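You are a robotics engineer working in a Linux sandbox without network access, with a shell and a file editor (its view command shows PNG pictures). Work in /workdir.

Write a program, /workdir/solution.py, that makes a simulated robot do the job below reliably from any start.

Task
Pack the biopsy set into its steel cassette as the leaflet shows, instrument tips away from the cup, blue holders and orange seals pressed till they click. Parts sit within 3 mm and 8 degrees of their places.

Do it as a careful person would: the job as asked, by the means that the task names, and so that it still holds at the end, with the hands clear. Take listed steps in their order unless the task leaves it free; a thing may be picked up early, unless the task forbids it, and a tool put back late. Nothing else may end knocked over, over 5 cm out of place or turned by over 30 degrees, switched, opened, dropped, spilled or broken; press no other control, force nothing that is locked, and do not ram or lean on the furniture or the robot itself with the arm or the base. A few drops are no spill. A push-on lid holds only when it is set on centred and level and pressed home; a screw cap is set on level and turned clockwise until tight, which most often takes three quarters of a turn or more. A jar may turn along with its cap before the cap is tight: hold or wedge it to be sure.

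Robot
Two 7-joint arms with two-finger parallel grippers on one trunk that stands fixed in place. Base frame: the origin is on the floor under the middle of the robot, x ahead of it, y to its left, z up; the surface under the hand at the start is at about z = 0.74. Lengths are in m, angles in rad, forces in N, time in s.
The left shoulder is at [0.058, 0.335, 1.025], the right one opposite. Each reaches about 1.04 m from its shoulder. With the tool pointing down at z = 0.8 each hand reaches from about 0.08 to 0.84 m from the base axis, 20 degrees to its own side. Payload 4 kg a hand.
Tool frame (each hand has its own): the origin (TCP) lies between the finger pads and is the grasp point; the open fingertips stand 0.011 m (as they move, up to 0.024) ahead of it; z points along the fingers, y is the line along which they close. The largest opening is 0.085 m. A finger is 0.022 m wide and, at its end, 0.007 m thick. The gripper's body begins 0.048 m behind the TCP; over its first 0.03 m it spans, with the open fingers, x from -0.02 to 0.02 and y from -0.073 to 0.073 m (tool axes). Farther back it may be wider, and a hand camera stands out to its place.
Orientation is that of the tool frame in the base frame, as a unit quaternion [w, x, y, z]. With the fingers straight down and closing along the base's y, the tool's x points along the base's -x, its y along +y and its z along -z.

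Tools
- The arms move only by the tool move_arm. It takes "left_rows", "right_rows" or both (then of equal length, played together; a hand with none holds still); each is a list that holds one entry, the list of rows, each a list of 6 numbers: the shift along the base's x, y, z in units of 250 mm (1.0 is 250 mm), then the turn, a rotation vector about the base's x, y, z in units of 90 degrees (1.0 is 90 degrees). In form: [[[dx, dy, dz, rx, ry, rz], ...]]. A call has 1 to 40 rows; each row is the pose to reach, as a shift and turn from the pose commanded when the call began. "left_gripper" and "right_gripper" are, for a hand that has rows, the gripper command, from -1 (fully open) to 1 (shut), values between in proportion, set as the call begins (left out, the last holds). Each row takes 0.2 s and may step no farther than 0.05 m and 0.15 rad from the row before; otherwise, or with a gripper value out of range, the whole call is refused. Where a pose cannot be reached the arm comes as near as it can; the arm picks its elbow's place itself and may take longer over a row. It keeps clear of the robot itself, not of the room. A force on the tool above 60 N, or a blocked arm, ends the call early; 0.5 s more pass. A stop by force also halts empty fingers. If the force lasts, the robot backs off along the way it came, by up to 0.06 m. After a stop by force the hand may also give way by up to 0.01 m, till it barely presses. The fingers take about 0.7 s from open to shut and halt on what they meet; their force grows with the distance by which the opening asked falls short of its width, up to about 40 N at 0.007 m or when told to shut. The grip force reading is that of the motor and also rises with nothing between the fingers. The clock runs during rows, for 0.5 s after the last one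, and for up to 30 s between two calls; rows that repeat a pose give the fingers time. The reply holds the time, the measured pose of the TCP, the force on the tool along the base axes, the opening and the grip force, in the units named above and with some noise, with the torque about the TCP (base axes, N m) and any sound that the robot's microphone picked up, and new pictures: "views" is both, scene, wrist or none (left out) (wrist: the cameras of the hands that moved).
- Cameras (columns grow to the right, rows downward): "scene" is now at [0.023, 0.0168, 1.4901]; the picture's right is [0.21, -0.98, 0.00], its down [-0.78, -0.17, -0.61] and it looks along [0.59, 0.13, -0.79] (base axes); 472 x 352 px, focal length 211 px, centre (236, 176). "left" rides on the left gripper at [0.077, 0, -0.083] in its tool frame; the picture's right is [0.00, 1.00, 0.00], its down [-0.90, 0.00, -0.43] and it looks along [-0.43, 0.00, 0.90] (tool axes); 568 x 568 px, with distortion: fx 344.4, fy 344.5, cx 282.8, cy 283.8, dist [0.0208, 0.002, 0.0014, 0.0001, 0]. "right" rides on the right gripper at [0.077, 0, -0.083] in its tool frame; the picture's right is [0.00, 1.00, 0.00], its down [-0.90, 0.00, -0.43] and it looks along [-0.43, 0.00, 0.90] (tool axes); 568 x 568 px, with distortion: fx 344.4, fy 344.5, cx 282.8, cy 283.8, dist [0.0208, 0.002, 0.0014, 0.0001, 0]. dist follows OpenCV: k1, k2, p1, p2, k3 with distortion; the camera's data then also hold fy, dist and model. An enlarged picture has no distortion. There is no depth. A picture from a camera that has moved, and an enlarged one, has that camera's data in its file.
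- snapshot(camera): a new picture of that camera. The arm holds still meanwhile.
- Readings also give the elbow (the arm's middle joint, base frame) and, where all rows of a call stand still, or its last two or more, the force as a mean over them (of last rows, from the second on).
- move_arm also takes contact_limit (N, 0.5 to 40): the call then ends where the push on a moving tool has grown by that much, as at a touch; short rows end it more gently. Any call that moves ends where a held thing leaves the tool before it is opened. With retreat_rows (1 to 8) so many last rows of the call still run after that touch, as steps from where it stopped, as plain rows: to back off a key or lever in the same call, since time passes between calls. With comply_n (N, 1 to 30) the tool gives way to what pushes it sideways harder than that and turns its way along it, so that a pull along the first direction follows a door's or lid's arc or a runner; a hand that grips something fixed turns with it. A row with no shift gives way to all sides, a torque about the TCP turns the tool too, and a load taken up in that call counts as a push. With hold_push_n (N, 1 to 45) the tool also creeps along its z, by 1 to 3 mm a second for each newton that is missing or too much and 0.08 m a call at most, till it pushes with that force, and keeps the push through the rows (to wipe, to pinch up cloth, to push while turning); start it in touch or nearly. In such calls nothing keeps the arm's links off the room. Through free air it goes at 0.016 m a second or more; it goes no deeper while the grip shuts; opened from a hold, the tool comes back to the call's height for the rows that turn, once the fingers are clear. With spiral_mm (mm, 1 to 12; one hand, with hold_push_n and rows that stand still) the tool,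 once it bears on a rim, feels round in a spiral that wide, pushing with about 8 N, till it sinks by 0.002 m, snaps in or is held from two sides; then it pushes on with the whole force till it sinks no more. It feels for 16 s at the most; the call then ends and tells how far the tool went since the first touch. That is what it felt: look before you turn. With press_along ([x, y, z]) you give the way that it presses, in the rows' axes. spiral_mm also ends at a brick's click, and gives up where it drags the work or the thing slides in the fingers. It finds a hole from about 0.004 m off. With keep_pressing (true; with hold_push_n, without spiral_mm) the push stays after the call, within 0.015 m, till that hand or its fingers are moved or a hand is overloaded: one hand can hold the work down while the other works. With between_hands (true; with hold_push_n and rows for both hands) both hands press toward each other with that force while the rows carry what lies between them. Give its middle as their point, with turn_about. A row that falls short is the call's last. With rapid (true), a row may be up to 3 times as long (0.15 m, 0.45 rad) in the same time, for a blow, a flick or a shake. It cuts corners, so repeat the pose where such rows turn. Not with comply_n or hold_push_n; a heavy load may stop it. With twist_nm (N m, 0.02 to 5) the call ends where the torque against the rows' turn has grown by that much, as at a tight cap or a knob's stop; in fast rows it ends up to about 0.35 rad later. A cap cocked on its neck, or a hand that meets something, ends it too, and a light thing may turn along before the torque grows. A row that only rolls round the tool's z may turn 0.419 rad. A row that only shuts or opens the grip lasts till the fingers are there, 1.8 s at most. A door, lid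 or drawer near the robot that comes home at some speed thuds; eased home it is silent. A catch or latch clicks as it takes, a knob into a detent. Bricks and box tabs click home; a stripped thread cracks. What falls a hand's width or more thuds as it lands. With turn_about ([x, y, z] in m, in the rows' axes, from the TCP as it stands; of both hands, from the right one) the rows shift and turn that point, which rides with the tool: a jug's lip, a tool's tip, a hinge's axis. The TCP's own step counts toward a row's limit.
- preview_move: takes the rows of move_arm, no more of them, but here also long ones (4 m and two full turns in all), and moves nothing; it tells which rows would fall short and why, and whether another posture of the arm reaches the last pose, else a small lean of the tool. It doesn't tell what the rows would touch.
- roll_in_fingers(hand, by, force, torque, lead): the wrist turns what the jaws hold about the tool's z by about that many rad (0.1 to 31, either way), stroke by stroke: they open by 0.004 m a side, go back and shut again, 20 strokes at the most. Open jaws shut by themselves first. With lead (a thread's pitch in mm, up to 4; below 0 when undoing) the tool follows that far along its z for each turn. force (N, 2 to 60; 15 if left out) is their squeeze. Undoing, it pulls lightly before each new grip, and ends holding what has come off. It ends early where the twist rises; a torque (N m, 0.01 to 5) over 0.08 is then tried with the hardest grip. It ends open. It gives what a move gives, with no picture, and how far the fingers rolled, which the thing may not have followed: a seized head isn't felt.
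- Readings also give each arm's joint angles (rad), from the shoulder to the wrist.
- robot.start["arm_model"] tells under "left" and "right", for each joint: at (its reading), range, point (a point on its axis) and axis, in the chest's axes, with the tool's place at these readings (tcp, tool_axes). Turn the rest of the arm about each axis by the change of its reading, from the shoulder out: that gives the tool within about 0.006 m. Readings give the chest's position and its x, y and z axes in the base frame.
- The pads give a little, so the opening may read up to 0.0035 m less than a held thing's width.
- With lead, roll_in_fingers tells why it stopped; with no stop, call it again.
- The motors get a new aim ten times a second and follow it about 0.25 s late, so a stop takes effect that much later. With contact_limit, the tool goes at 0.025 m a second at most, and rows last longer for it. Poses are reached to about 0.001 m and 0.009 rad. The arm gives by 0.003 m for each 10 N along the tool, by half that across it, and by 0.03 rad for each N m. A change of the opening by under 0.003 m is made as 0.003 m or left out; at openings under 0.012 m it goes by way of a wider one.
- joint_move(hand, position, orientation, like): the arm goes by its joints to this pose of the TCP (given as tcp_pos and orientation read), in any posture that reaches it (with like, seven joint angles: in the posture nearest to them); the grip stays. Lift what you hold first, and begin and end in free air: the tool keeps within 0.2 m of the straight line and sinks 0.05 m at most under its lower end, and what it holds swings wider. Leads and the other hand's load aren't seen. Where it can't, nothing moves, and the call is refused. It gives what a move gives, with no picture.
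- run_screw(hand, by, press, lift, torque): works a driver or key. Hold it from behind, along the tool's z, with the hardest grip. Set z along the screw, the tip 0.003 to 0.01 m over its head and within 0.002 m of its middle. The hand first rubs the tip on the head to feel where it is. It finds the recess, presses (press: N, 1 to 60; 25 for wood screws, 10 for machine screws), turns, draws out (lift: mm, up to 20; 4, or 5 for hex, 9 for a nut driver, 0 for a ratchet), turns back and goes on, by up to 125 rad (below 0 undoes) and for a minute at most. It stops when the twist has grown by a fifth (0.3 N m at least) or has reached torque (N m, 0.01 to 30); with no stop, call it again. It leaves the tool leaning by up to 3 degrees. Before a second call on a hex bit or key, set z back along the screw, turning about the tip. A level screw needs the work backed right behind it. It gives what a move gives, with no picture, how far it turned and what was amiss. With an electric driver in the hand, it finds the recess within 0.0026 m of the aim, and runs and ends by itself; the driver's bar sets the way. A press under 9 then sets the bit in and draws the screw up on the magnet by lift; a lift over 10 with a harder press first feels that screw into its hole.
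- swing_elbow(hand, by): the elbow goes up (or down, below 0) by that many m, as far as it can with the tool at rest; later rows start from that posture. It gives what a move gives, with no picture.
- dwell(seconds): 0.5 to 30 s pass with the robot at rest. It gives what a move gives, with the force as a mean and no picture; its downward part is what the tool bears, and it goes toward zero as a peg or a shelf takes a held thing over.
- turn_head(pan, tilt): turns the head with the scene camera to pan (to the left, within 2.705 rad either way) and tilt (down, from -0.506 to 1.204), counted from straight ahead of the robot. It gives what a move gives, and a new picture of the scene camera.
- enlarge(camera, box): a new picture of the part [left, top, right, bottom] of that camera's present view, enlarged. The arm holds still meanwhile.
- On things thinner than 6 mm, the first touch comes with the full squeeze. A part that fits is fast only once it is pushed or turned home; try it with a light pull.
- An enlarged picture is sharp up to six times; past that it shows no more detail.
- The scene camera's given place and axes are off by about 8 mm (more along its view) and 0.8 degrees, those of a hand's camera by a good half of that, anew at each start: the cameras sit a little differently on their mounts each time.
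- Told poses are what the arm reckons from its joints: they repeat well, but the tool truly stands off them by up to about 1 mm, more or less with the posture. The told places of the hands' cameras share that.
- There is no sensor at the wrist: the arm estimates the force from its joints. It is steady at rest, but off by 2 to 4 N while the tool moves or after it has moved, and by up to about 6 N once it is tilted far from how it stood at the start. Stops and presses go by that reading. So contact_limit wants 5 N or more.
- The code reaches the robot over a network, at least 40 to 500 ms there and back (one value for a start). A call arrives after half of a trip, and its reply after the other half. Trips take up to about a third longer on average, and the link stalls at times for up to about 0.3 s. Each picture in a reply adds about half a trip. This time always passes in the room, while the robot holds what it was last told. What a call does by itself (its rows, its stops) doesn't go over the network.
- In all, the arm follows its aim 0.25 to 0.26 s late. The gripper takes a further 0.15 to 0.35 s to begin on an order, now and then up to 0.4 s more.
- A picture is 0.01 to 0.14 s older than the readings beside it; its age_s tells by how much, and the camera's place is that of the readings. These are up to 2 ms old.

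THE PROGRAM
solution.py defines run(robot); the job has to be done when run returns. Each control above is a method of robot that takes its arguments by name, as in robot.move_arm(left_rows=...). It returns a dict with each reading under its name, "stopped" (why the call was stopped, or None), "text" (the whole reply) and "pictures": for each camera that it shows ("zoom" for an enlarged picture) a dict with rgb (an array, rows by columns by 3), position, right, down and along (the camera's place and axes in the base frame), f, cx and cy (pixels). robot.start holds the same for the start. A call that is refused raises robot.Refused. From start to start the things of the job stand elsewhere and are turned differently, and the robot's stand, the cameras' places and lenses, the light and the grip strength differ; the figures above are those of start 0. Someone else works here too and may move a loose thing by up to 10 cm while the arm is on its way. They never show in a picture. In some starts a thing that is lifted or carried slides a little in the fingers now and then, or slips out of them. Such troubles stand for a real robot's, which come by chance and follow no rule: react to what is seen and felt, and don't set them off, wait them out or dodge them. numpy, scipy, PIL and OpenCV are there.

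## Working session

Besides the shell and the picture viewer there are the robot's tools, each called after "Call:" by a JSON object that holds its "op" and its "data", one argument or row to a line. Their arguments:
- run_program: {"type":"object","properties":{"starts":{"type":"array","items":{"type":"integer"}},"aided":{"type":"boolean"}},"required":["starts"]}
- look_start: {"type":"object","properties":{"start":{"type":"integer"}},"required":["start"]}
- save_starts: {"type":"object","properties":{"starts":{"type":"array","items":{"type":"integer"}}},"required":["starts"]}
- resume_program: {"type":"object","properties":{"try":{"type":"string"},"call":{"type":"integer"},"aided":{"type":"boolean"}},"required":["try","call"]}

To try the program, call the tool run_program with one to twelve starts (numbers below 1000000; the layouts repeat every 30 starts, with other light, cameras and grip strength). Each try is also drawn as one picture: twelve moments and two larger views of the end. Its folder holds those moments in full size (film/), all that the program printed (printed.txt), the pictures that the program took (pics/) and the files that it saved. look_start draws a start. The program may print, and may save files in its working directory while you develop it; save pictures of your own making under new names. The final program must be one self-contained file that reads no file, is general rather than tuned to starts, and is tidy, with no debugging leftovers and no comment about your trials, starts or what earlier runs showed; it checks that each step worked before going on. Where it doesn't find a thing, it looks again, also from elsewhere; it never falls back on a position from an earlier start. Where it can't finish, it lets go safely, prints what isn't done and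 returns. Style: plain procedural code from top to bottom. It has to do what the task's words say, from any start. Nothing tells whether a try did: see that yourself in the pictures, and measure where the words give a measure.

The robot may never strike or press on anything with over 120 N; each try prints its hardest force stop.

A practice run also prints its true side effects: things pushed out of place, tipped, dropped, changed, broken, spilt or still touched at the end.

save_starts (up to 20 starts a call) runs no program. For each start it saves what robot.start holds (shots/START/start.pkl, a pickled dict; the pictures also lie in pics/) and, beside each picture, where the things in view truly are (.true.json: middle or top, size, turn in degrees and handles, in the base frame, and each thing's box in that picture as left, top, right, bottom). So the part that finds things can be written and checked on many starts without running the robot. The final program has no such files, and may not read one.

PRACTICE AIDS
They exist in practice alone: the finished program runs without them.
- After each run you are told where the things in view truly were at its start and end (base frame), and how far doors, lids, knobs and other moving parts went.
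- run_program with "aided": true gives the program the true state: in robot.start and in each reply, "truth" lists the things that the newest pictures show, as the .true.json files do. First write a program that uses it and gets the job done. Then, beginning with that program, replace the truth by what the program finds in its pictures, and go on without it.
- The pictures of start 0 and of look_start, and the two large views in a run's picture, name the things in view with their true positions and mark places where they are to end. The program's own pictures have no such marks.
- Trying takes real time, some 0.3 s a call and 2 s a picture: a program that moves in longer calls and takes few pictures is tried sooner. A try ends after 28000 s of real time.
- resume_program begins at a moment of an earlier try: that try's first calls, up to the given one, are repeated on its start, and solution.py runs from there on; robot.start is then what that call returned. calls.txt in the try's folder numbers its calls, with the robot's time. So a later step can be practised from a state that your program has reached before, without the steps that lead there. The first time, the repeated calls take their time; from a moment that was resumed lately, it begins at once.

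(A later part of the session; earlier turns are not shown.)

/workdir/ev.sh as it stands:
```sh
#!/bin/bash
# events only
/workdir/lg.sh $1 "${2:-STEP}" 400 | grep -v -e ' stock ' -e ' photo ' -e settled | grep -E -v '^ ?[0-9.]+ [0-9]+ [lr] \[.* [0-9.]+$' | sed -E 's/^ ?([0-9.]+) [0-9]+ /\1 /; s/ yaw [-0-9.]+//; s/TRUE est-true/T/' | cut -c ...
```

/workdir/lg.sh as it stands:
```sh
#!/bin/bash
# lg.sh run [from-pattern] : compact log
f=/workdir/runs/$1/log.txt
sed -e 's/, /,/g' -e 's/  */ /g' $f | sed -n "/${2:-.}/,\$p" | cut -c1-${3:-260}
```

```bash
cd /workdir && ./ev.sh 015_start0 STEP 170 | grep -v -E "^[0-9.]+ (examine|last look)" | cut -c1-170 | head -150
```

```text
118.8 STEP block
148.6 TROUBLE block no grip reaches it
158.4 plan block 0.68 8 | take right g7 0.1 [767,-180,782,-5,-15,-41] | seat right g7 0.6 [685,14,786,0,-16,0]
176.8 in hand block 0.86 [-0.2,0.1,0.6] [-0.1,0.4,0.2] T [-0.4,-0.1,-0.8] tilt 1 (est 0.4)
178.3 cassette 55 54 [-0.45,-0.39,-0.08,-0.0]
181.3 r [684.6,14.4,787.2] [0.1,-15.4,0.6] err [0.1,0.4,2.0] F [-0.2,0.8,3.2] w 0.0241 39.6 stopped in row 4 (right hand): the force on the tool changed by as much as was
181.3 short 0.8
181.3 short 0.8
181.3 short 0.8
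185.1 r [684.5,14.0,785.4] [0.5,-15.9,0.3] err [2.0,0.9,13.2] F [-4.1,-1.4,19.9] w 0.0241 39.7 heard: snap
185.1 short -1.0
185.1 INSERTED block clicks 1
188.8 STEP bar
202.1 plan bar 6.12 22 | take left g18 0.8 [654,379,774,0,-8,11] | meeting left g18 0.7 [536,34,900,11,-80,-136] | take right g9 0.4 [498,-22,911,36,-23,20] | seat right 
230.7 in hand bar 0.73 [-0.3,1.0,0.9] [0.2,0.0,-0.3] T [-0.1,0.3,-0.4] tilt 29 (est 30.0)
261.1 in hand bar 0.67 [-0.1,0.3,-0.1] [0.1,-0.1,-0.0] T [-0.4,-0.7,-0.8] tilt 1 (est 0.1)
262.6 cassette 53 53 [0.71,0.04,0.01,0.04]
266.6 short 3.3
267.9 short 2.5
267.9 short 2.5
277.3 r [703.3,178.5,787.4] [0.9,-33.8,0.3] err [6.1,5.5,39.7] F [-0.9,-3.9,4.1] w 0.0119 40.3 stops so far: 1 stopped in row 4 (right hand): the arm was blocked; the com
277.3 short 0.3
277.3 INSERTED bar clicks 0
287.6 cassette 72 72 [0.86,0.18,0.07,-0.12]
287.6 CHECK bar 0.72 [0.8,-0.9,0.3] [0.3,0.8,-0.9] [0.3,-0.0,0.2] T [0.0,-0.0,-2.2] tilt 0 (est 0.3)
297.5 r [711.3,177.3,802.1] [1.2,-34.4,-0.0] err [0.8,0.3,4.2] F [2.0,-1.4,3.7] w 0.0 32.2 stops so far: 1 stopped in row 7 (right hand): the force on the tool changed by
301.1 PRESSED ON TOP bar -0.3 1
302.8 STEP bar
316.5 plan bar 4.42 29 | take left g11 0.9 [583,544,766,2,2,94] | meeting left g11 0.2 [539,22,902,-29,-8,29] | take right g8 0.2 [507,-32,898,63,-6,14] | seat right g8 0
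340.0 in hand bar 0.54 [-0.6,-0.3,1.2] [-0.1,-0.3,0.3] T [0.1,0.7,-0.3] tilt 58 (est 59.5)
368.1 in hand bar 0.78 [-0.1,0.1,-0.0] [-0.2,-0.1,0.2] T [-0.1,0.3,-0.7] tilt 1 (est 0.3)
369.6 cassette 86 85 [-0.31,0.4,0.12,-0.02]
373.7 short 0.7
373.7 short 0.7
373.7 short 0.7
378.5 short -0.6
378.5 INSERTED bar clicks 1
382.2 STEP purple gauge
395.3 plan purple gauge 0.59 40 | take left g16 0.3 [559,340,786,0,-1,0] | seat left g16 0.3 [755,137,789,-12,-12,90]
418.6 in hand purple gauge 0.56 [-0.1,-0.2,2.0] [-0.0,-0.3,-0.2] T [0.3,0.6,-0.9] tilt 5 (est 90.1)
420.1 cassette 55 53 [0.47,0.61,-0.3,0.13]
427.0 short -0.6
427.0 short -0.6
427.0 short -0.6
427.0 INSERTED purple gauge clicks 0
439.6 cassette 74 74 [0.23,0.45,0.24,-0.05]
439.6 CHECK purple gauge 0.73 [0.9,-2.0,0.2] [-0.3,0.8,-2.0] [-0.1,0.1,0.1] T [-0.1,1.2,-1.7] tilt 15 (est 90.1)
439.6 STEP green tamper
447.1 plan green tamper 0.14 2 | take right g17 0.1 [558,262,783,29,-8,-2] | seat right g17 0.1 [721,134,787,-17,-30,90]
476.7 in hand green tamper 0.56 [-1.2,0.2,1.3] [0.1,1.9,-0.6] T [0.9,-0.6,-0.8] tilt 47 (est 88.4)
478.2 cassette 65 62 [0.24,-0.95,-0.21,-0.08]
485.1 short 0.1
485.1 short 0.1
485.1 short 0.1
485.1 INSERTED green tamper clicks 0
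496.6 cassette 77 74 [-0.79,-0.3,0.12,0.02]
496.6 CHECK green tamper 0.67 [1.1,-0.4,0.2] [0.7,0.9,-0.4] [-0.2,0.1,-0.2] T [-0.6,-0.2,-0.3] tilt 45 (est 90.2)
496.6 STEP yellow obturator
510.3 plan yellow obturator 0.25 2 | take left g17 0.1 [555,380,784,-17,-10,1] | seat left g17 0.2 [695,133,789,-6,-18,90]
531.6 in hand yellow obturator 0.69 [-0.6,-0.2,1.3] [0.0,0.3,-0.0] T [0.2,-0.6,-2.1] tilt 5 (est 89.9)
533.0 cassette 44 43 [0.33,1.16,-0.19,0.08]
537.6 l [695.8,134.1,790.1] [-5.8,-17.8,90.4] err [-0.3,-0.1,0.5] F [0.6,0.4,3.2] w 0.0132 39.5 stops so far: 1 stopped in row 6 (left hand): the force on the tool change
537.6 short -0.1
537.6 short -0.1
537.6 short -0.1
537.6 INSERTED yellow obturator clicks 0
550.0 cassette 62 59 [0.26,0.4,0.13,-0.01]
550.0 CHECK yellow obturator 0.75 [0.8,-1.3,0.2] [0.3,0.8,-1.3] [0.1,0.2,-0.2] T [-0.4,1.2,-1.1] tilt 10 (est 89.9)
550.0 STEP red probe
557.7 plan red probe 0.89 38 | take left g17 0.1 [556,307,786,-1,-8,0] | seat left g17 0.8 [671,135,790,6,-6,90]
577.6 in hand red probe 0.73 [-1.2,0.1,0.7] [0.0,2.6,-0.3] T [-0.1,-0.5,-2.0] tilt 1 (est 87.3)
579.1 cassette 45 44 [-0.13,-0.22,-0.35,-0.07]
584.7 short -0.3
584.7 short -0.3
584.7 short -0.3
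584.7 INSERTED red probe clicks 0
597.4 cassette 41 36 [-0.01,0.23,0.24,0.06]
597.4 CHECK red probe 0.61 [0.8,-1.6,0.0] [-0.8,0.3,-1.6] [0.0,-0.3,-0.0] T [0.3,-0.4,-1.6] tilt 15 (est 90.0)
597.4 STEP white bush
610.4 plan white bush 0.11 15 | take right g12 0.0 [695,-125,789,1,-8,15] | seat right g12 0.1 [664,16,796,0,-8,0]
631.4 in hand white bush 0.83 [-0.2,-0.1,0.8] [-0.4,-1.3,-0.0] T [-0.7,-0.5,-0.3] tilt 1 (est 1.2)
633.0 cassette 44 44 [-1.07,-0.98,0.24,-0.08]
640.4 r [663.1,14.3,806.3] [0.5,-9.6,0.2] err [0.6,-0.5,9.5] F [2.7,0.0,2.7] w 0.0129 40.0 stops so far: 1 stopped in row 4 (right hand): the force on the tool changed by
640.4 short 8.8
642.0 r [663.9,14.8,804.4] [0.5,-9.6,0.2] err [0.8,0.5,7.9] F [4.7,0.4,0.2] w 0.0129 40.3 stops so far: 1 stopped in row 5 (right hand): the force on the tool changed by 
642.0 short 6.9
642.0 short 6.9
651.9 short -4.7
651.9 INSERTED white bush clicks 0
662.5 cassette 27 27 [-0.46,-0.39,0.28,-0.19]
662.5 CHECK white bush 0.52 [2.0,-1.7,2.5] [0.9,1.8,-1.7] [0.2,2.5,0.1] T [-0.9,1.5,-6.6] tilt 5 (est 2.5)
662.5 STEP black bush
670.1 plan black bush 0.14 10 | take right g12 0.0 [685,-180,789,2,-9,15] | seat right g12 0.1 [688,13,797,2,-8,30]
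690.5 in hand black bush 0.79 [0.1,0.3,1.3] [-0.2,-1.9,-0.0] T [-0.0,-0.3,-1.3] tilt 1 (est 1.7)
692.0 cassette 56 55 [0.35,-0.12,-0.3,0.01]
699.4 r [687.5,12.8,805.8] [2.6,-9.6,29.5] err [-0.7,-0.2,10.9] F [3.5,-0.3,1.9] w 0.0119 39.6 stops so far: 1 stopped in row 5 (right hand): the force on the tool change
699.4 short 8.6
700.9 r [687.9,12.9,805.2] [2.6,-9.6,29.6] err [0.4,0.1,9.0] F [4.0,1.1,1.3] w 0.0119 39.6 stops so far: 1 stopped in row 5 (right hand): the force on the tool changed by
700.9 short 8.0
700.9 short 8.0
709.7 short -1.1
709.7 INSERTED black bush clicks 0
720.0 cassette 42 40 [-0.38,0.13,0.21,0.06]
720.0 CHECK black bush 0.54 [2.1,-0.6,3.0] [1.1,1.8,-0.6] [-1.1,2.8,-0.1] T [-0.6,1.2,-3.6] tilt 5 (est 3.0)
720.0 STEP pink bush
727.5 plan pink bush 0.22 12 | take left g13 0.1 [439,-61,780,-12,-13,-89] | seat left g13 0.2 [709,15,796,0,-16,0]
755.5 in hand pink bush 0.86 [-1.0,-0.3,0.6] [-0.1,0.5,-0.0] T [-0.0,0.8,-0.5] tilt 1 (est 0.6)
757.0 cassette 47 46 [0.54,1.14,-0.47,0.11]
760.0 l [710.2,15.4,802.9] [0.2,-15.2,-0.0] err [-0.3,-0.0,6.9] F [0.9,0.9,-3.2] w 0.0119 40.2 stops so far: 1 stopped in row 5 (left hand): the force on the tool changed
760.0 short 6.1
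761.4 short 5.2
761.4 short 5.2
772.3 l [712.1,15.3,793.4] [-0.2,-17.7,-0.0] err [11.1,-3.4,37.6] F [-3.1,1.5,1.7] w 0.0119 39.7 stops so far: 2 stopped in row 3 (left hand): the arm was blocked (hand o
772.3 short -3.4
772.3 INSERTED pink bush clicks 0
782.2 cassette 48 45 [0.3,0.1,0.06,-0.11]
782.2 CHECK pink bush 0.30 [0.4,-2.2,0.5] [-0.1,-0.4,-2.2] [0.4,0.4,0.1] T [-0.7,0.6,-4.7] tilt 8 (est 0.5)
782.2 TROUBLE pink bush it is not in its place
788.1 plan pink bush 2.43 104 | take left g13 2.3 [717,21,793,-3,-12,-29] | seat left g13 0.2 [710,16,796,0,-16,0]
793.2 TROUBLE pink bush it is no longer there
799.7 plan pink bush 0.35 27 | take left g13 0.2 [715,19,797,-6,-8,-29] | seat left g13 0.2 [710,16,796,0,-16,0]
815.6 in hand pink bush 0.83 [-0.9,-0.4,-0.4] [-0.2,0.9,-0.0] T [-0.8,1.0,-0.7] tilt 3 (est 0.8)
817.0 cassette 15 7 [0.48,-0.27,12.69,0.46]
823.9 l [710.8,15.1,800.7] [-0.0,-15.4,-0.0] err [0.7,-0.6,5.8] F [0.4,0.3,-1.9] w 0.0129 39.5 stops so far: 2 stopped in row 6 (left hand): the force on the tool changed
823.9 short 6.0
825.6 l [710.9,15.0,800.7] [0.1,-15.4,-0.0] err [0.1,-0.1,7.0] F [0.1,1.0,-2.0] w 0.0129 40.0 stops so far: 2 stopped in row 4 (left hand): the force on the tool changed 
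825.6 short 6.0
825.6 short 6.0
836.2 l [711.0,14.7,796.7] [-0.5,-17.2,-0.0] err [8.2,-4.0,36.0] F [-2.2,0.6,-2.2] w 0.0125 39.9 stops so far: 3 stopped in row 4 (left hand): the arm was blocked (hand o
836.2 short 2.0
836.2 INSERTED pink bush clicks 0
846.0 cassette 49 37 [0.69,-0.99,3.54,0.44]
846.0 CHECK pink bush 0.73 [0.6,1.5,0.9] [-0.2,0.5,1.5] [0.9,-0.3,-0.1] T [-0.3,1.6,-0.4] tilt 0 (est 0.9)
846.0 STEP vial
858.9 plan vial 0.02 2 | take left g13 0.0 [551,-221,784,-6,-14,-44] | seat left g13 0.0 [691,54,799,-4,-16,-29]
886.9 in hand vial 0.72 [-0.1,0.1,1.2] [-0.1,0.2,-0.0] T [-0.5,1.3,-0.9] tilt 1 (est 0.6)
888.4 cassette 52 31 [-0.37,-0.17,1.07,0.44]
895.1 l [690.7,53.5,807.4] [-3.8,-15.5,-28.9] err [1.2,-0.4,6.7] F [-1.6,0.7,0.7] w 0.0155 40.0 stops so far: 3 stopped in row 5 (left hand): the force on the tool change
895.1 short 6.4
896.5 l [690.7,53.4,807.4] [-3.8,-15.5,-28.9] err [0.0,-0.1,7.4] F [-1.3,0.9,-0.3] w 0.0155 40.0 stops so far: 3 stopped in row 4 (left hand): the force on the tool chang
896.5 short 6.4
899.3 l [689.4,54.2,798.4] [-4.0,-16.3,-28.8] err [-1.3,0.8,-9.0] F [-1.4,1.2,0.6] w 0.0155 39.9 the left tool went since the first touch: [-0.001,0.0006,-0.009] stops so
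899.3 short -2.6
899.3 INSERTED vial clicks 0
909.0 cassette 45 34 [0.87,-0.05,-1.96,-0.62]
909.0 CHECK vial 0.58 [1.6,-0.8,1.5] [-1.5,0.5,-0.8] [-0.0,-1.5,0.2] T [-0.2,1.1,-1.1] tilt 3 (est 1.5)
909.0 STEP cup
922.0 plan cup 0.02 3 | take left g13 0.0 [531,-134,783,-6,-18,-44] | seat left g13 0.0 [753,29,789,-2,-16,-15]
951.0 in hand cup 0.68 [-0.5,-0.3,0.7] [-0.5,0.7,-0.1] T [1.6,0.8,1.1] tilt 3 (est 0.9)
952.5 cassette 26 7 [-2.47,0.52,-1.62,1.04]
```

View /workdir/runs/015_start0/film.png

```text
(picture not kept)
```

```bash
cd /workdir && ./lg.sh 015_start0 STEP 150 | awk '$1>267 && $1<278 || $1>296 && $1<302 || $1>641 && $1<653|| $1>760 && $1<773' | grep -v short | cut -d' ' -f2,4-14 | cut -c1-110; ./ev.sh 015_start2 STEP 200 | head -8; ./lg.sh 015_start2 . 700 | grep -E "stock|leaflet|board" | head -7
```

```text
267.9 r [703.3,178.4,789.6] [0.2,-32.9,0.3] err [0.6,-0.3,6.9] F [-1.0,-4.4,10.1] w 0.0119 39.5
269.1 r [702.8,178.6,788.5] [0.2,-32.7,0.2] err [0.9,0.5,10.8] F [-1.1,-5.0,13.3] w 0.0119 40.0
270.3 r [702.9,178.6,788.5] [0.3,-32.7,0.2] err [1.4,1.2,15.8] F [-3.2,-5.8,19.2] w 0.0119 40.0
271.5 r [703.0,178.7,788.5] [0.5,-32.7,0.2] err [2.3,2.1,20.8] F [-3.9,-5.5,23.7] w 0.0119 40.0
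272.8 r [703.0,178.7,788.4] [0.6,-33.0,0.2] err [3.2,2.9,25.7] F [-3.3,-6.4,27.9] w 0.0119 40.2
274.0 r [703.0,178.7,788.2] [0.8,-33.4,0.2] err [4.0,3.8,30.5] F [-3.6,-6.7,32.6] w 0.0119 40.0
275.2 r [703.0,178.7,788.1] [0.9,-33.8,0.2] err [4.8,4.7,35.4] F [-5.5,-7.5,37.0] w 0.0119 39.9
277.3 r [703.3,178.5,787.4] [0.9,-33.8,0.3] err [6.1,5.5,39.7] F [-0.9,-3.9,4.1] w 0.0119 40.3 stops
277.3 INSERTED bar clicks 0
297.5 r [711.3,177.3,802.1] [1.2,-34.4,-0.0] err [0.8,0.3,4.2] F [2.0,-1.4,3.7] w 0.0 32.2 stops
298.7 r [711.5,177.5,802.0] [1.2,-34.5,-0.1] err [0.6,0.6,4.9] F [0.0,-2.7,8.3] w 0.0 32.1 stops
299.9 r [711.4,177.3,801.7] [1.3,-34.8,-0.1] err [1.2,1.0,9.6] F [-0.6,-3.5,12.9] w 0.0 29.9 stops
301.1 r [710.7,177.0,800.9] [1.3,-35.0,-0.1] err [1.2,1.4,13.8] F [-2.6,-5.0,16.2] w 0.0 30.3 heard:
301.1 PRESSED ON TOP bar -0.3 1
642.0 r [663.9,14.8,804.4] [0.5,-9.6,0.2] err [0.8,0.5,7.9] F [4.7,0.4,0.2] w 0.0129 40.3 stops
643.2 r [663.8,14.8,804.3] [0.5,-9.6,0.2] err [0.0,0.3,4.9] F [1.2,-1.2,7.5] w 0.0129 39.8 stops
644.4 r [663.8,14.7,804.3] [0.6,-9.8,0.2] err [0.4,0.6,9.9] F [0.8,-1.1,11.6] w 0.0129 40.4 stops
645.6 r [663.9,14.7,803.6] [0.7,-10.1,0.2] err [1.0,1.0,14.2] F [0.3,-1.7,17.0] w 0.0129 39.2 stops
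646.8 r [664.6,14.6,801.3] [0.8,-10.3,0.2] err [2.2,1.3,16.9] F [-1.1,-1.2,20.0] w 0.0129 39.2 stops
648.1 r [664.9,14.9,797.3] [0.8,-10.6,0.2] err [3.6,2.0,17.9] F [0.6,-1.1,20.5] w 0.0129 39.6 stops
649.5 r [665.0,14.8,794.2] [0.9,-10.8,0.2] err [4.7,2.4,19.8] F [3.1,-0.4,22.0] w 0.0129 39.6 stops
650.7 r [665.1,15.0,792.8] [1.0,-10.9,0.2] err [5.6,2.9,23.4] F [1.8,-0.4,27.3] w 0.0129 40.1 stops
651.9 r [665.1,15.0,792.8] [1.0,-11.0,0.3] err [6.6,3.4,28.4] F [0.8,-1.3,33.4] w 0.0129 40.0 stops
651.9 INSERTED white bush clicks 0
761.4 l [710.4,15.1,802.0] [0.2,-15.3,-0.0] err [0.2,-0.3,6.2] F [-1.0,1.7,3.9] w 0.0119 40.4 stops
762.6 l [710.4,15.2,801.9] [0.1,-15.5,-0.0] err [0.6,-0.5,11.1] F [-3.1,2.0,9.6] w 0.0119 40.3 stops
763.9 l [710.5,15.1,801.8] [0.1,-15.7,0.1] err [1.4,-0.9,16.0] F [-4.1,3.2,14.7] w 0.0119 39.5 stops
765.1 l [711.3,15.2,801.1] [-0.1,-16.2,0.1] err [3.0,-1.3,20.3] F [-4.8,3.7,19.7] w 0.0119 39.6 stops
766.3 l [712.3,15.4,797.7] [-0.2,-16.6,0.1] err [5.3,-1.6,21.9] F [-2.4,3.1,18.7] w 0.0119 40.0 stops
767.7 l [712.2,15.4,797.4] [-0.2,-16.9,0.2] err [6.7,-1.9,26.6] F [-3.3,4.7,24.5] w 0.0119 40.0 stops
769.2 l [712.3,15.3,796.0] [-0.3,-17.2,0.1] err [8.4,-2.5,30.2] F [-2.0,3.6,26.7] w 0.0119 39.1 stops
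770.6 l [712.2,15.2,794.6] [-0.5,-17.6,0.1] err [9.8,-3.0,33.8] F [-0.9,3.3,30.1] w 0.0119 40.4 stops
772.3 l [712.1,15.3,793.4] [-0.2,-17.7,-0.0] err [11.1,-3.4,37.6] F [-3.1,1.5,1.7] w 0.0119 39.7 stops
772.3 INSERTED pink bush clicks 0
125.7 STEP block
160.0 examine block 0.50/2 0.55/2 0.30/91 0.29/85 0.56/177 0.55/2 0.26/85 0.31/98 0.57/176 [694.6,-205.1,764.1] [176.9,-0.8,0.2] T [-0.4,-0.5,1.5] tilt 0 (est 176.9)
160.0 TROUBLE block no grip reaches it
170.7 examine block 0.60/177 0.56/2 0.31/91 0.30/85 0.60/177 0.58/1 0.27/85 0.32/98 0.60/177 [694.2,-205.3,764.0] [178.1,-1.0,1.0] T [-0.7,-0.5,1.4] tilt 0 (est 178.0)
170.7 TROUBLE block no grip reaches it
181.2 examine block 0.58/177 0.54/2 0.36/91 0.29/85 0.55/177 0.55/2 0.27/85 0.32/98 0.56/177 [694.3,-205.3,764.7] [177.7,-1.0,1.2] T [-0.6,-0.6,2.2] tilt 0 (est 177.6)
181.2 TROUBLE block no grip reaches it
191.7 examine block 0.60/178 0.55/2 0.34/91 0.29/85 0.59/177 0.57/1 0.27/85 0.28/96 0.59/177 [694.3,-205.3,764.3] [178.2,-0.9,1.4] T [-0.6,-0.5,1.8] tilt 0 (est 178.0)
 125.7 2 board [585.0,50.4,740.2] [0.0,-0.0,-0.2]
 125.7 28 stock seal 0.96 [400,-72,749]; block 0.94 [697,-204,754]; seal 0.93 [466,-331,750]; bar 0.86 [624,364,750]; bar 0.86 [497,457,746]; black bush 0.85 [572,-249,762]; vial 0.82 [756,-215,765]; white bush 0.81 [610,-177,769]; pink bush 0.79 [491,-275,762]; yellow obturator 0.75 [509,321,764]; lid 0.69 [503,49,769]; red probe 0.68 [509,254,763]; purple gauge 0.62 [510,288,765]; cup 0.61 [836,-271,755]; green tamper 0.53 [510,221,765]
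 160.0 31 stock block 2.00 [695,-206,757]; seal 0.96 [400,-72,749]; seal 0.93 [466,-331,750]; vial 0.87 [756,-215,765]; bar 0.86 [624,364,750]; bar 0.86 [497,457,746]; black bush 0.85 [572,-249,762]; white bush 0.81 [610,-177,769]; pink bush 0.79 [491,-275,762]; yellow obturator 0.75 [509,321,764]; lid 0.69 [503,49,769]; red probe 0.68 [509,254,763]; purple gauge 0.62 [510,288,765]; cup 0.61 [836,-271,755]; green tamper 0.53 [510,221,765]
 170.7 34 stock block 2.00 [694,-206,757]; seal 0.96 [400,-72,749]; seal 0.93 [466,-331,750]; bar 0.86 [624,364,750]; bar 0.86 [497,457,746]; vial 0.86 [756,-215,765]; white bush 0.81 [610,-177,769]; pink bush 0.79 [491,-275,762]; yellow obturator 0.75 [509,321,764]; lid 0.69 [503,49,769]; black bush 0.68 [572,-249,762]; red probe 0.68 [509,254,763]; purple gauge 0.62 [510,288,765]; cup 0.61 [836,-271,755]; green tamper 0.53 [510,221,765]
 181.2 37 stock block 2.00 [694,-206,757]; seal 0.96 [400,-72,749]; seal 0.93 [466,-331,750]; bar 0.86 [624,364,750]; bar 0.86 [497,457,746]; vial 0.86 [754,-217,767]; white bush 0.81 [610,-177,769]; pink bush 0.79 [491,-275,762]; yellow obturator 0.75 [509,321,764]; black bush 0.70 [572,-249,762]; lid 0.69 [503,49,769]; red probe 0.68 [509,254,763]; purple gauge 0.62 [510,288,765]; cup 0.61 [836,-271,755]; green tamper 0.53 [510,221,765]
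 191.7 41 stock block 2.00 [694,-206,757]; seal 0.96 [400,-72,749]; seal 0.93 [466,-331,750]; vial 0.86 [754,-217,767]; bar 0.86 [624,364,750]; bar 0.86 [497,457,746]; white bush 0.81 [610,-177,769]; pink bush 0.79 [491,-275,762]; yellow obturator 0.75 [509,321,764]; black bush 0.73 [572,-249,762]; lid 0.69 [503,49,769]; red probe 0.68 [509,254,763]; purple gauge 0.62 [510,288,765]; cup 0.61 [836,-271,755]; green tamper 0.53 [510,221,765]
 202.1 44 stock block 2.00 [695,-204,756]; seal 0.96 [400,-72,749]; seal 0.93 [466,-331,750]; vial 0.87 [754,-217,767]; bar 0.86 [624,364,750]; bar 0.86 [497,457,746]; white bush 0.81 [610,-177,769]; pink bush 0.79 [491,-275,762]; yellow obturator 0.75 [509,321,764]; black bush 0.71 [572,-249,762]; lid 0.69 [503,49,769]; red probe 0.68 [509,254,763]; purple gauge 0.62 [510,288,765]; cup 0.61 [836,-271,755]; green tamper 0.53 [510,221,765]
```

```bash
cd /workdir && ./ev.sh 015_start3 STEP 150 | grep -E "TROUBLE|CHECK|PRESSED|LOST|spiral|first touch|blocked" | cut -c1-150; ./ev.sh 015_start0 "STEP cup" 150 | grep -E "TROUBLE|CHECK|PRESSED|LOST|first touch|blocked|INSERTED|cassette"
```

```text
220.3 r [634.4,-86.1,787.4] [-0.1,-14.7,-0.3] err [-0.6,-0.1,1.5] F [0.6,-0.4,-0.5] w 0.024 43.5 the right tool went since the first touch: [-0.0008,-
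499.1 CHECK purple gauge 0.70 [0.2,0.2,0.4] [-0.2,0.1,0.2] [-0.4,0.4,0.1] T [-0.6,0.2,0.9] tilt 15 (est 90.4)
574.0 CHECK green tamper 0.64 [1.1,-0.2,0.3] [-0.7,0.9,-0.2] [-0.3,0.3,-0.0] T [0.1,0.2,0.6] tilt 15 (est 90.3)
642.0 CHECK yellow obturator 0.66 [0.1,-0.4,0.5] [0.1,-0.1,-0.4] [0.4,-0.2,0.1] T [0.4,-1.3,0.5] tilt 15 (est 89.6)
714.3 CHECK red probe 0.67 [0.6,0.3,0.0] [0.6,-0.0,0.3] [0.0,0.3,-0.0] T [-0.0,-0.0,1.2] tilt 15 (est 90.0)
779.5 CHECK white bush 0.37 [1.6,-2.8,1.3] [0.7,1.4,-2.8] [-1.1,-0.7,0.1] T [-0.6,0.5,-4.3] tilt 8 (est 1.3)
850.3 CHECK black bush 0.66 [1.4,-0.7,1.2] [1.2,0.7,-0.7] [1.2,0.3,-0.0] T [-0.0,-0.0,-0.3] tilt 3 (est 1.2)
914.2 CHECK pink bush 0.75 [1.3,0.1,0.6] [1.0,0.8,0.1] [-0.2,0.5,-0.0] T [0.1,0.1,0.6] tilt 2 (est 0.6)
975.7 CHECK vial 0.65 [0.3,-0.9,0.8] [-0.2,-0.2,-0.9] [0.4,-0.7,0.0] T [-0.0,-0.0,-1.9] tilt 0 (est 0.8)
1033.8 CHECK cup 0.62 [0.5,-0.4,1.3] [-0.5,-0.0,-0.4] [1.1,0.8,-0.0] T [-0.4,0.3,0.4] tilt 0 (est 1.3)
1050.3 CHECK purple gauge 0.63 [1.1,-1.1,0.1] [0.6,0.9,-1.1] [-0.1,0.2,-0.0] T [0.2,-0.0,-2.0] tilt 15 (est 90.1)
1050.3 CHECK green tamper 0.61 [0.6,-1.6,0.3] [0.0,0.6,-1.6] [0.2,-0.1,0.1] T [0.5,-1.2,-2.4] tilt 15 (est 89.8)
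1050.3 CHECK yellow obturator 0.62 [0.2,-1.0,0.2] [-0.1,0.1,-1.0] [-0.2,-0.3,0.0] T [0.4,-1.6,-1.9] tilt 15 (est 90.2)
1050.3 CHECK red probe 0.58 [0.5,-1.6,0.2] [0.1,0.5,-1.6] [-0.1,0.2,-0.1] T [-0.3,-0.0,-2.4] tilt 15 (est 90.1)
1050.3 CHECK white bush 0.32 [1.8,-2.1,1.6] [1.1,1.4,-2.1] [-1.5,-0.6,-0.1] T [-0.9,0.2,-5.4] tilt 8 (est 1.6)
1050.3 CHECK black bush 0.59 [1.6,-2.2,2.0] [1.6,-0.3,-2.2] [0.1,1.9,0.1] T [0.2,-1.4,-3.5] tilt 3 (est 2.0)
1050.3 CHECK pink bush 0.68 [0.9,0.5,1.4] [0.9,0.4,0.5] [-0.7,1.3,0.0] T [-0.4,-0.9,-0.8] tilt 2 (est 1.4)
1050.3 CHECK vial 0.62 [0.5,-1.7,1.6] [-0.3,-0.3,-1.7] [1.5,-0.3,0.0] T [-0.2,-0.1,-2.6] tilt 0 (est 1.6)
1050.3 CHECK cup 0.63 [0.7,-1.4,0.6] [-0.5,-0.5,-1.4] [0.2,0.6,0.2] T [-0.5,-0.9,-2.2] tilt 0 (est 0.6)
1115.7 CHECK lid 0.72 [0.4,0.2,0.3] [-0.3,-0.2,0.2] [0.0,0.3,0.0] T [-0.7,0.1,1.0] tilt 0 (est 0.3)
952.5 cassette 26 7 [-2.47,0.52,-1.62,1.04]
967.4 l [750.3,28.3,787.2] [-1.7,-15.4,-13.8] err [-2.9,0.4,-0.9] F [-1.0,1.5,1.7] w 0.0347 40.1 the left tool went since the first touch: [-0.0031,0.
967.4 INSERTED cup clicks 0
977.2 cassette 31 30 [-2.5,0.21,-2.56,0.04]
977.2 CHECK cup 0.64 [1.0,-0.6,1.8] [-1.0,-0.1,-0.6] [-1.5,1.0,0.1] T [-0.4,1.1,-0.5] tilt 0 (est 1.8)
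984.1 cassette 72 70 [0.6,0.28,-0.26,0.01]
984.1 CHECK purple gauge 0.57 [0.3,-1.8,0.3] [0.2,0.3,-1.8] [0.1,-0.2,0.3] T [0.7,1.2,-1.9] tilt 15 (est 89.9)
984.1 CHECK green tamper 0.61 [0.6,-1.8,0.2] [0.1,0.6,-1.8] [-0.2,-0.2,-0.1] T [0.7,1.4,-2.0] tilt 45 (est 90.2)
984.1 CHECK yellow obturator 0.70 [1.1,-1.4,0.3] [0.1,1.1,-1.4] [-0.2,0.0,-0.2] T [-0.3,0.7,-1.5] tilt 15 (est 90.2)
984.1 CHECK red probe 0.65 [1.3,-1.6,0.1] [-1.1,0.8,-1.6] [0.1,0.1,-0.1] T [-0.5,0.2,-1.7] tilt 15 (est 89.9)
984.1 CHECK white bush 0.66 [1.6,2.6,4.2] [1.6,0.0,2.6] [0.8,4.2,-0.2] T [1.3,1.0,-3.0] tilt 5 (est 4.2)
984.1 CHECK black bush 0.55 [1.5,3.0,2.2] [1.1,1.1,3.0] [-1.3,1.8,0.2] T [1.2,0.9,-0.6] tilt 5 (est 2.2)
984.1 CHECK pink bush 0.60 [1.0,1.3,1.9] [1.0,0.2,1.3] [-0.3,1.8,0.0] T [1.0,1.4,-1.3] tilt 3 (est 1.9)
984.1 CHECK vial 0.58 [0.6,-0.7,1.1] [-0.6,0.1,-0.7] [-1.0,0.4,-0.2] T [0.4,1.0,-0.8] tilt 0 (est 1.1)
984.1 CHECK cup 0.52 [0.7,-0.9,0.6] [-0.7,-0.1,-0.9] [-0.6,0.1,-0.3] T [0.5,1.3,-1.0] tilt 0 (est 0.6)
1007.9 cassette 20 16 [-0.25,-0.23,9.6,0.47]
1025.2 INSERTED white bush clicks 0
1035.3 cassette 24 23 [0.28,-1.62,-4.03,-0.3]
1035.3 CHECK white bush 0.64 [1.0,1.8,0.5] [0.1,1.0,1.8] [-0.4,-0.3,-0.0] T [-0.3,1.9,-0.3] tilt 1 (est 0.5)
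1048.4 TROUBLE black bush it is no longer there
1061.0 TROUBLE black bush it is no longer there
1067.5 TROUBLE black bush no grip reaches it
1108.7 cassette 59 44 [0.17,-0.19,-1.89,-0.22]
1115.7 INSERTED lid clicks 0
1125.6 cassette 64 44 [0.4,-0.1,0.92,0.24]
1125.6 CHECK lid 0.68 [0.8,-0.4,1.4] [0.4,0.8,-0.4] [-1.4,-0.0,-0.0] T [-0.2,0.8,-0.0] tilt 2 (est 1.4)
1163.0 cassette 32 28 [0.24,0.3,-1.59,-0.12]
1168.9 INSERTED seal clicks 1
1204.3 cassette 45 44 [-1.03,-1.46,1.87,-0.02]
1217.8 INSERTED seal clicks 1
```

```bash
cd /workdir && for r in 014_start1 014_start6 015_start0 015_start3; do echo $r $(grep "heard: snap" runs/$r/log.txt | sed -E 's/.*F \[[^,]*, [^,]*, ([^]]*)\].*/\1/'); done; grep -n -E " 29[5-9]\.| 30[01]\." runs/015_start0/calls.txt | cut -c1-150; cp solution.py /tmp/sol_keep.py; cat > solution.py <<'EOF'
import numpy as np
def show(tag, r):
    print(tag, r["time"], r["right_tcp_pos"], r["right_ft_force"], [l[:200] for l in r["text"].splitlines() if not l.startswith(("time", "left", "chest", "head ", "right_", "right j"))])
def run(robot):
    show("start", robot.start)
    still = [[0]*6]
    for along in ([0,0,-1], [-0.16,-0.13,-1]):
        a = (np.array(along)/np.linalg.norm(along)).tolist()
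        show("hold45", robot.move_arm(right_rows=[still*15], hold_push_n=45, press_along=a))
        show("after", robot.dwell(seconds=1))
    show("hold45 short", robot.move_arm(right_rows=[still*6], hold_push_n=45, press_along=a))
    show("after", robot.dwell(seconds=1))
    show("rows", robot.move_arm(right_rows=[[[-0.0004*k*1.6,-0.0004*k*1.3,-0.004*k,0,0,0] for k in range(2,21,2)]+[[-0.0128,-0.0104,-0.08,0,0,0]]*2]))
    show("hold45 preloaded", robot.move_arm(right_rows=[still*15], hold_push_n=30, press_along=a))
    show("after", robot.dwell(seconds=1))
EOF
```

```text
014_start1 33.0 37.5 37.1 24.5 28.6
014_start6 18.9 21.2 21.4 21.6
015_start0 19.9 16.2 25.0 14.0 29.5
015_start3 19.4 19.4 35.2 17.9 24.6
161:161 295.4 s move_arm
162:162 297.5 s move_arm
163:163 298.7 s move_arm
164:164 299.9 s move_arm
165:165 301.1 s move_arm
```

Call:
{"op": "resume_program", "data": {
  "try": "015_start0",
  "call": 162
}}

```text
start 0: the program ran to its end; ended at 319 s after 9 calls; force stops 1, the hardest at 61 N; side effects: set bar1 is still touched; picture: runs/016_start0/film.png
truly, at the start (base frame, m): ball probe middle [0.568, 0.304, 0.765], turned 180.0 degrees; blunt obturator middle [0.568, 0.372, 0.765], turned 180.0 degrees; tissue tamper middle [0.568, 0.27, 0.765], turned 180.0 degrees; depth gauge middle [0.567, 0.339, 0.765], turned -180.0 degrees; white guide bush middle [0.698, -0.125, 0.762], turned -74.0 degrees; black guide bush middle [0.688, -0.179, 0.762], turned -104.0 degrees; pink guide bush middle [0.44, -0.068, 0.754], turned -98.0 degrees; small steel cup middle [0.536, -0.139, 0.762], turned -21.0 degrees; steam indicator vial middle [0.555, -0.226, 0.756], turned 132.0 degrees; cassette lid middle [0.552, 0.1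, 0.766], turned -90.0 degrees; notched silicone bar middle [0.585, 0.497, 0.746], turned -177.0 degrees; notched silicone bar middle [0.703, 0.387, 0.754], turned -51.0 degrees; silicone guide block middle [0.772, -0.184, 0.755], turned -132.0 degrees; tamper seal middle [0.477, -0.087, 0.756], turned 2.0 degrees; tamper seal middle [0.618, -0.276, 0.748], turned 166.0 degrees; biopsy set board middle [0.635, 0.1, 0.755], turned -90.0 degrees
truly, at the end (base frame, m): ball probe middle [0.568, 0.305, 0.765], turned 180.0 degrees; blunt obturator middle [0.568, 0.373, 0.765], turned 180.0 degrees; tissue tamper middle [0.568, 0.271, 0.765], turned 180.0 degrees; depth gauge middle [0.568, 0.339, 0.765], turned -180.0 degrees; cassette lid middle [0.552, 0.1, 0.766], turned -90.0 degrees; notched silicone bar middle [0.585, 0.497, 0.746], turned -177.0 degrees; notched silicone bar middle [0.716, 0.179, 0.764], turned 90.0 degrees; silicone guide block middle [0.692, 0.015, 0.76], turned -90.0 degrees; instrument cassette middle [0.716, 0.101, 0.775], turned -90.0 degrees; biopsy set board middle [0.635, 0.1, 0.755], turned -90.0 degrees; biopsy set leaflet middle [0.934, 0.142, 0.873], turned -94.0 degrees
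start 297.5 [0.7114, 0.1772, 0.8023] [2.0, -1.4, 3.7] ['stops so far: 1', "stopped in row 7 (right hand): the force on the tool changed by as much as was asked; the commanded pose now lies on the row's line, as far along as the tool got"]
hold45 301.1 [0.711, 0.1779, 0.8003] [-20.2, -17.8, 45.3] ['heard: snap', 'stops so far: 1']
after 302.7 [0.7111, 0.178, 0.8003] [-19.4, -16.4, 44.0] ['stops so far: 1']
hold45 304.9 [0.7112, 0.1785, 0.8009] [0.2, -0.5, 2.3] ['stops so far: 2, the hardest at 61 N', 'stopped in row 8 (right hand): the force on the tool passed its limit at 61 N (the readings are from after the stop); the commanded pose is now the measured one']
after 306.5 [0.7118, 0.1788, 0.8008] [-0.4, -1.5, 3.9] ['stops so far: 2, the hardest at 61 N']
hold45 short 308.3 [0.7111, 0.1784, 0.8003] [-7.5, -8.1, 37.1] ['stops so far: 2, the hardest at 61 N']
after 309.9 [0.7111, 0.1784, 0.8003] [-7.6, -8.1, 37.2] ['stops so far: 2, the hardest at 61 N']
rows 313.6 [0.7112, 0.1789, 0.8006] [-0.2, -1.7, 4.0] ['stops so far: 3, the hardest at 61 N', 'stopped in row 12 (right hand): the arm was blocked; the commanded pose is now the measured one']
hold45 preloaded 317.2 [0.7108, 0.1787, 0.8] [-6.0, -5.0, 32.4] ['stops so far: 3, the hardest at 61 N']
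after 318.8 [0.7108, 0.1787, 0.8] [-5.9, -4.9, 32.3] ['stops so far: 3, the hardest at 61 N']
```

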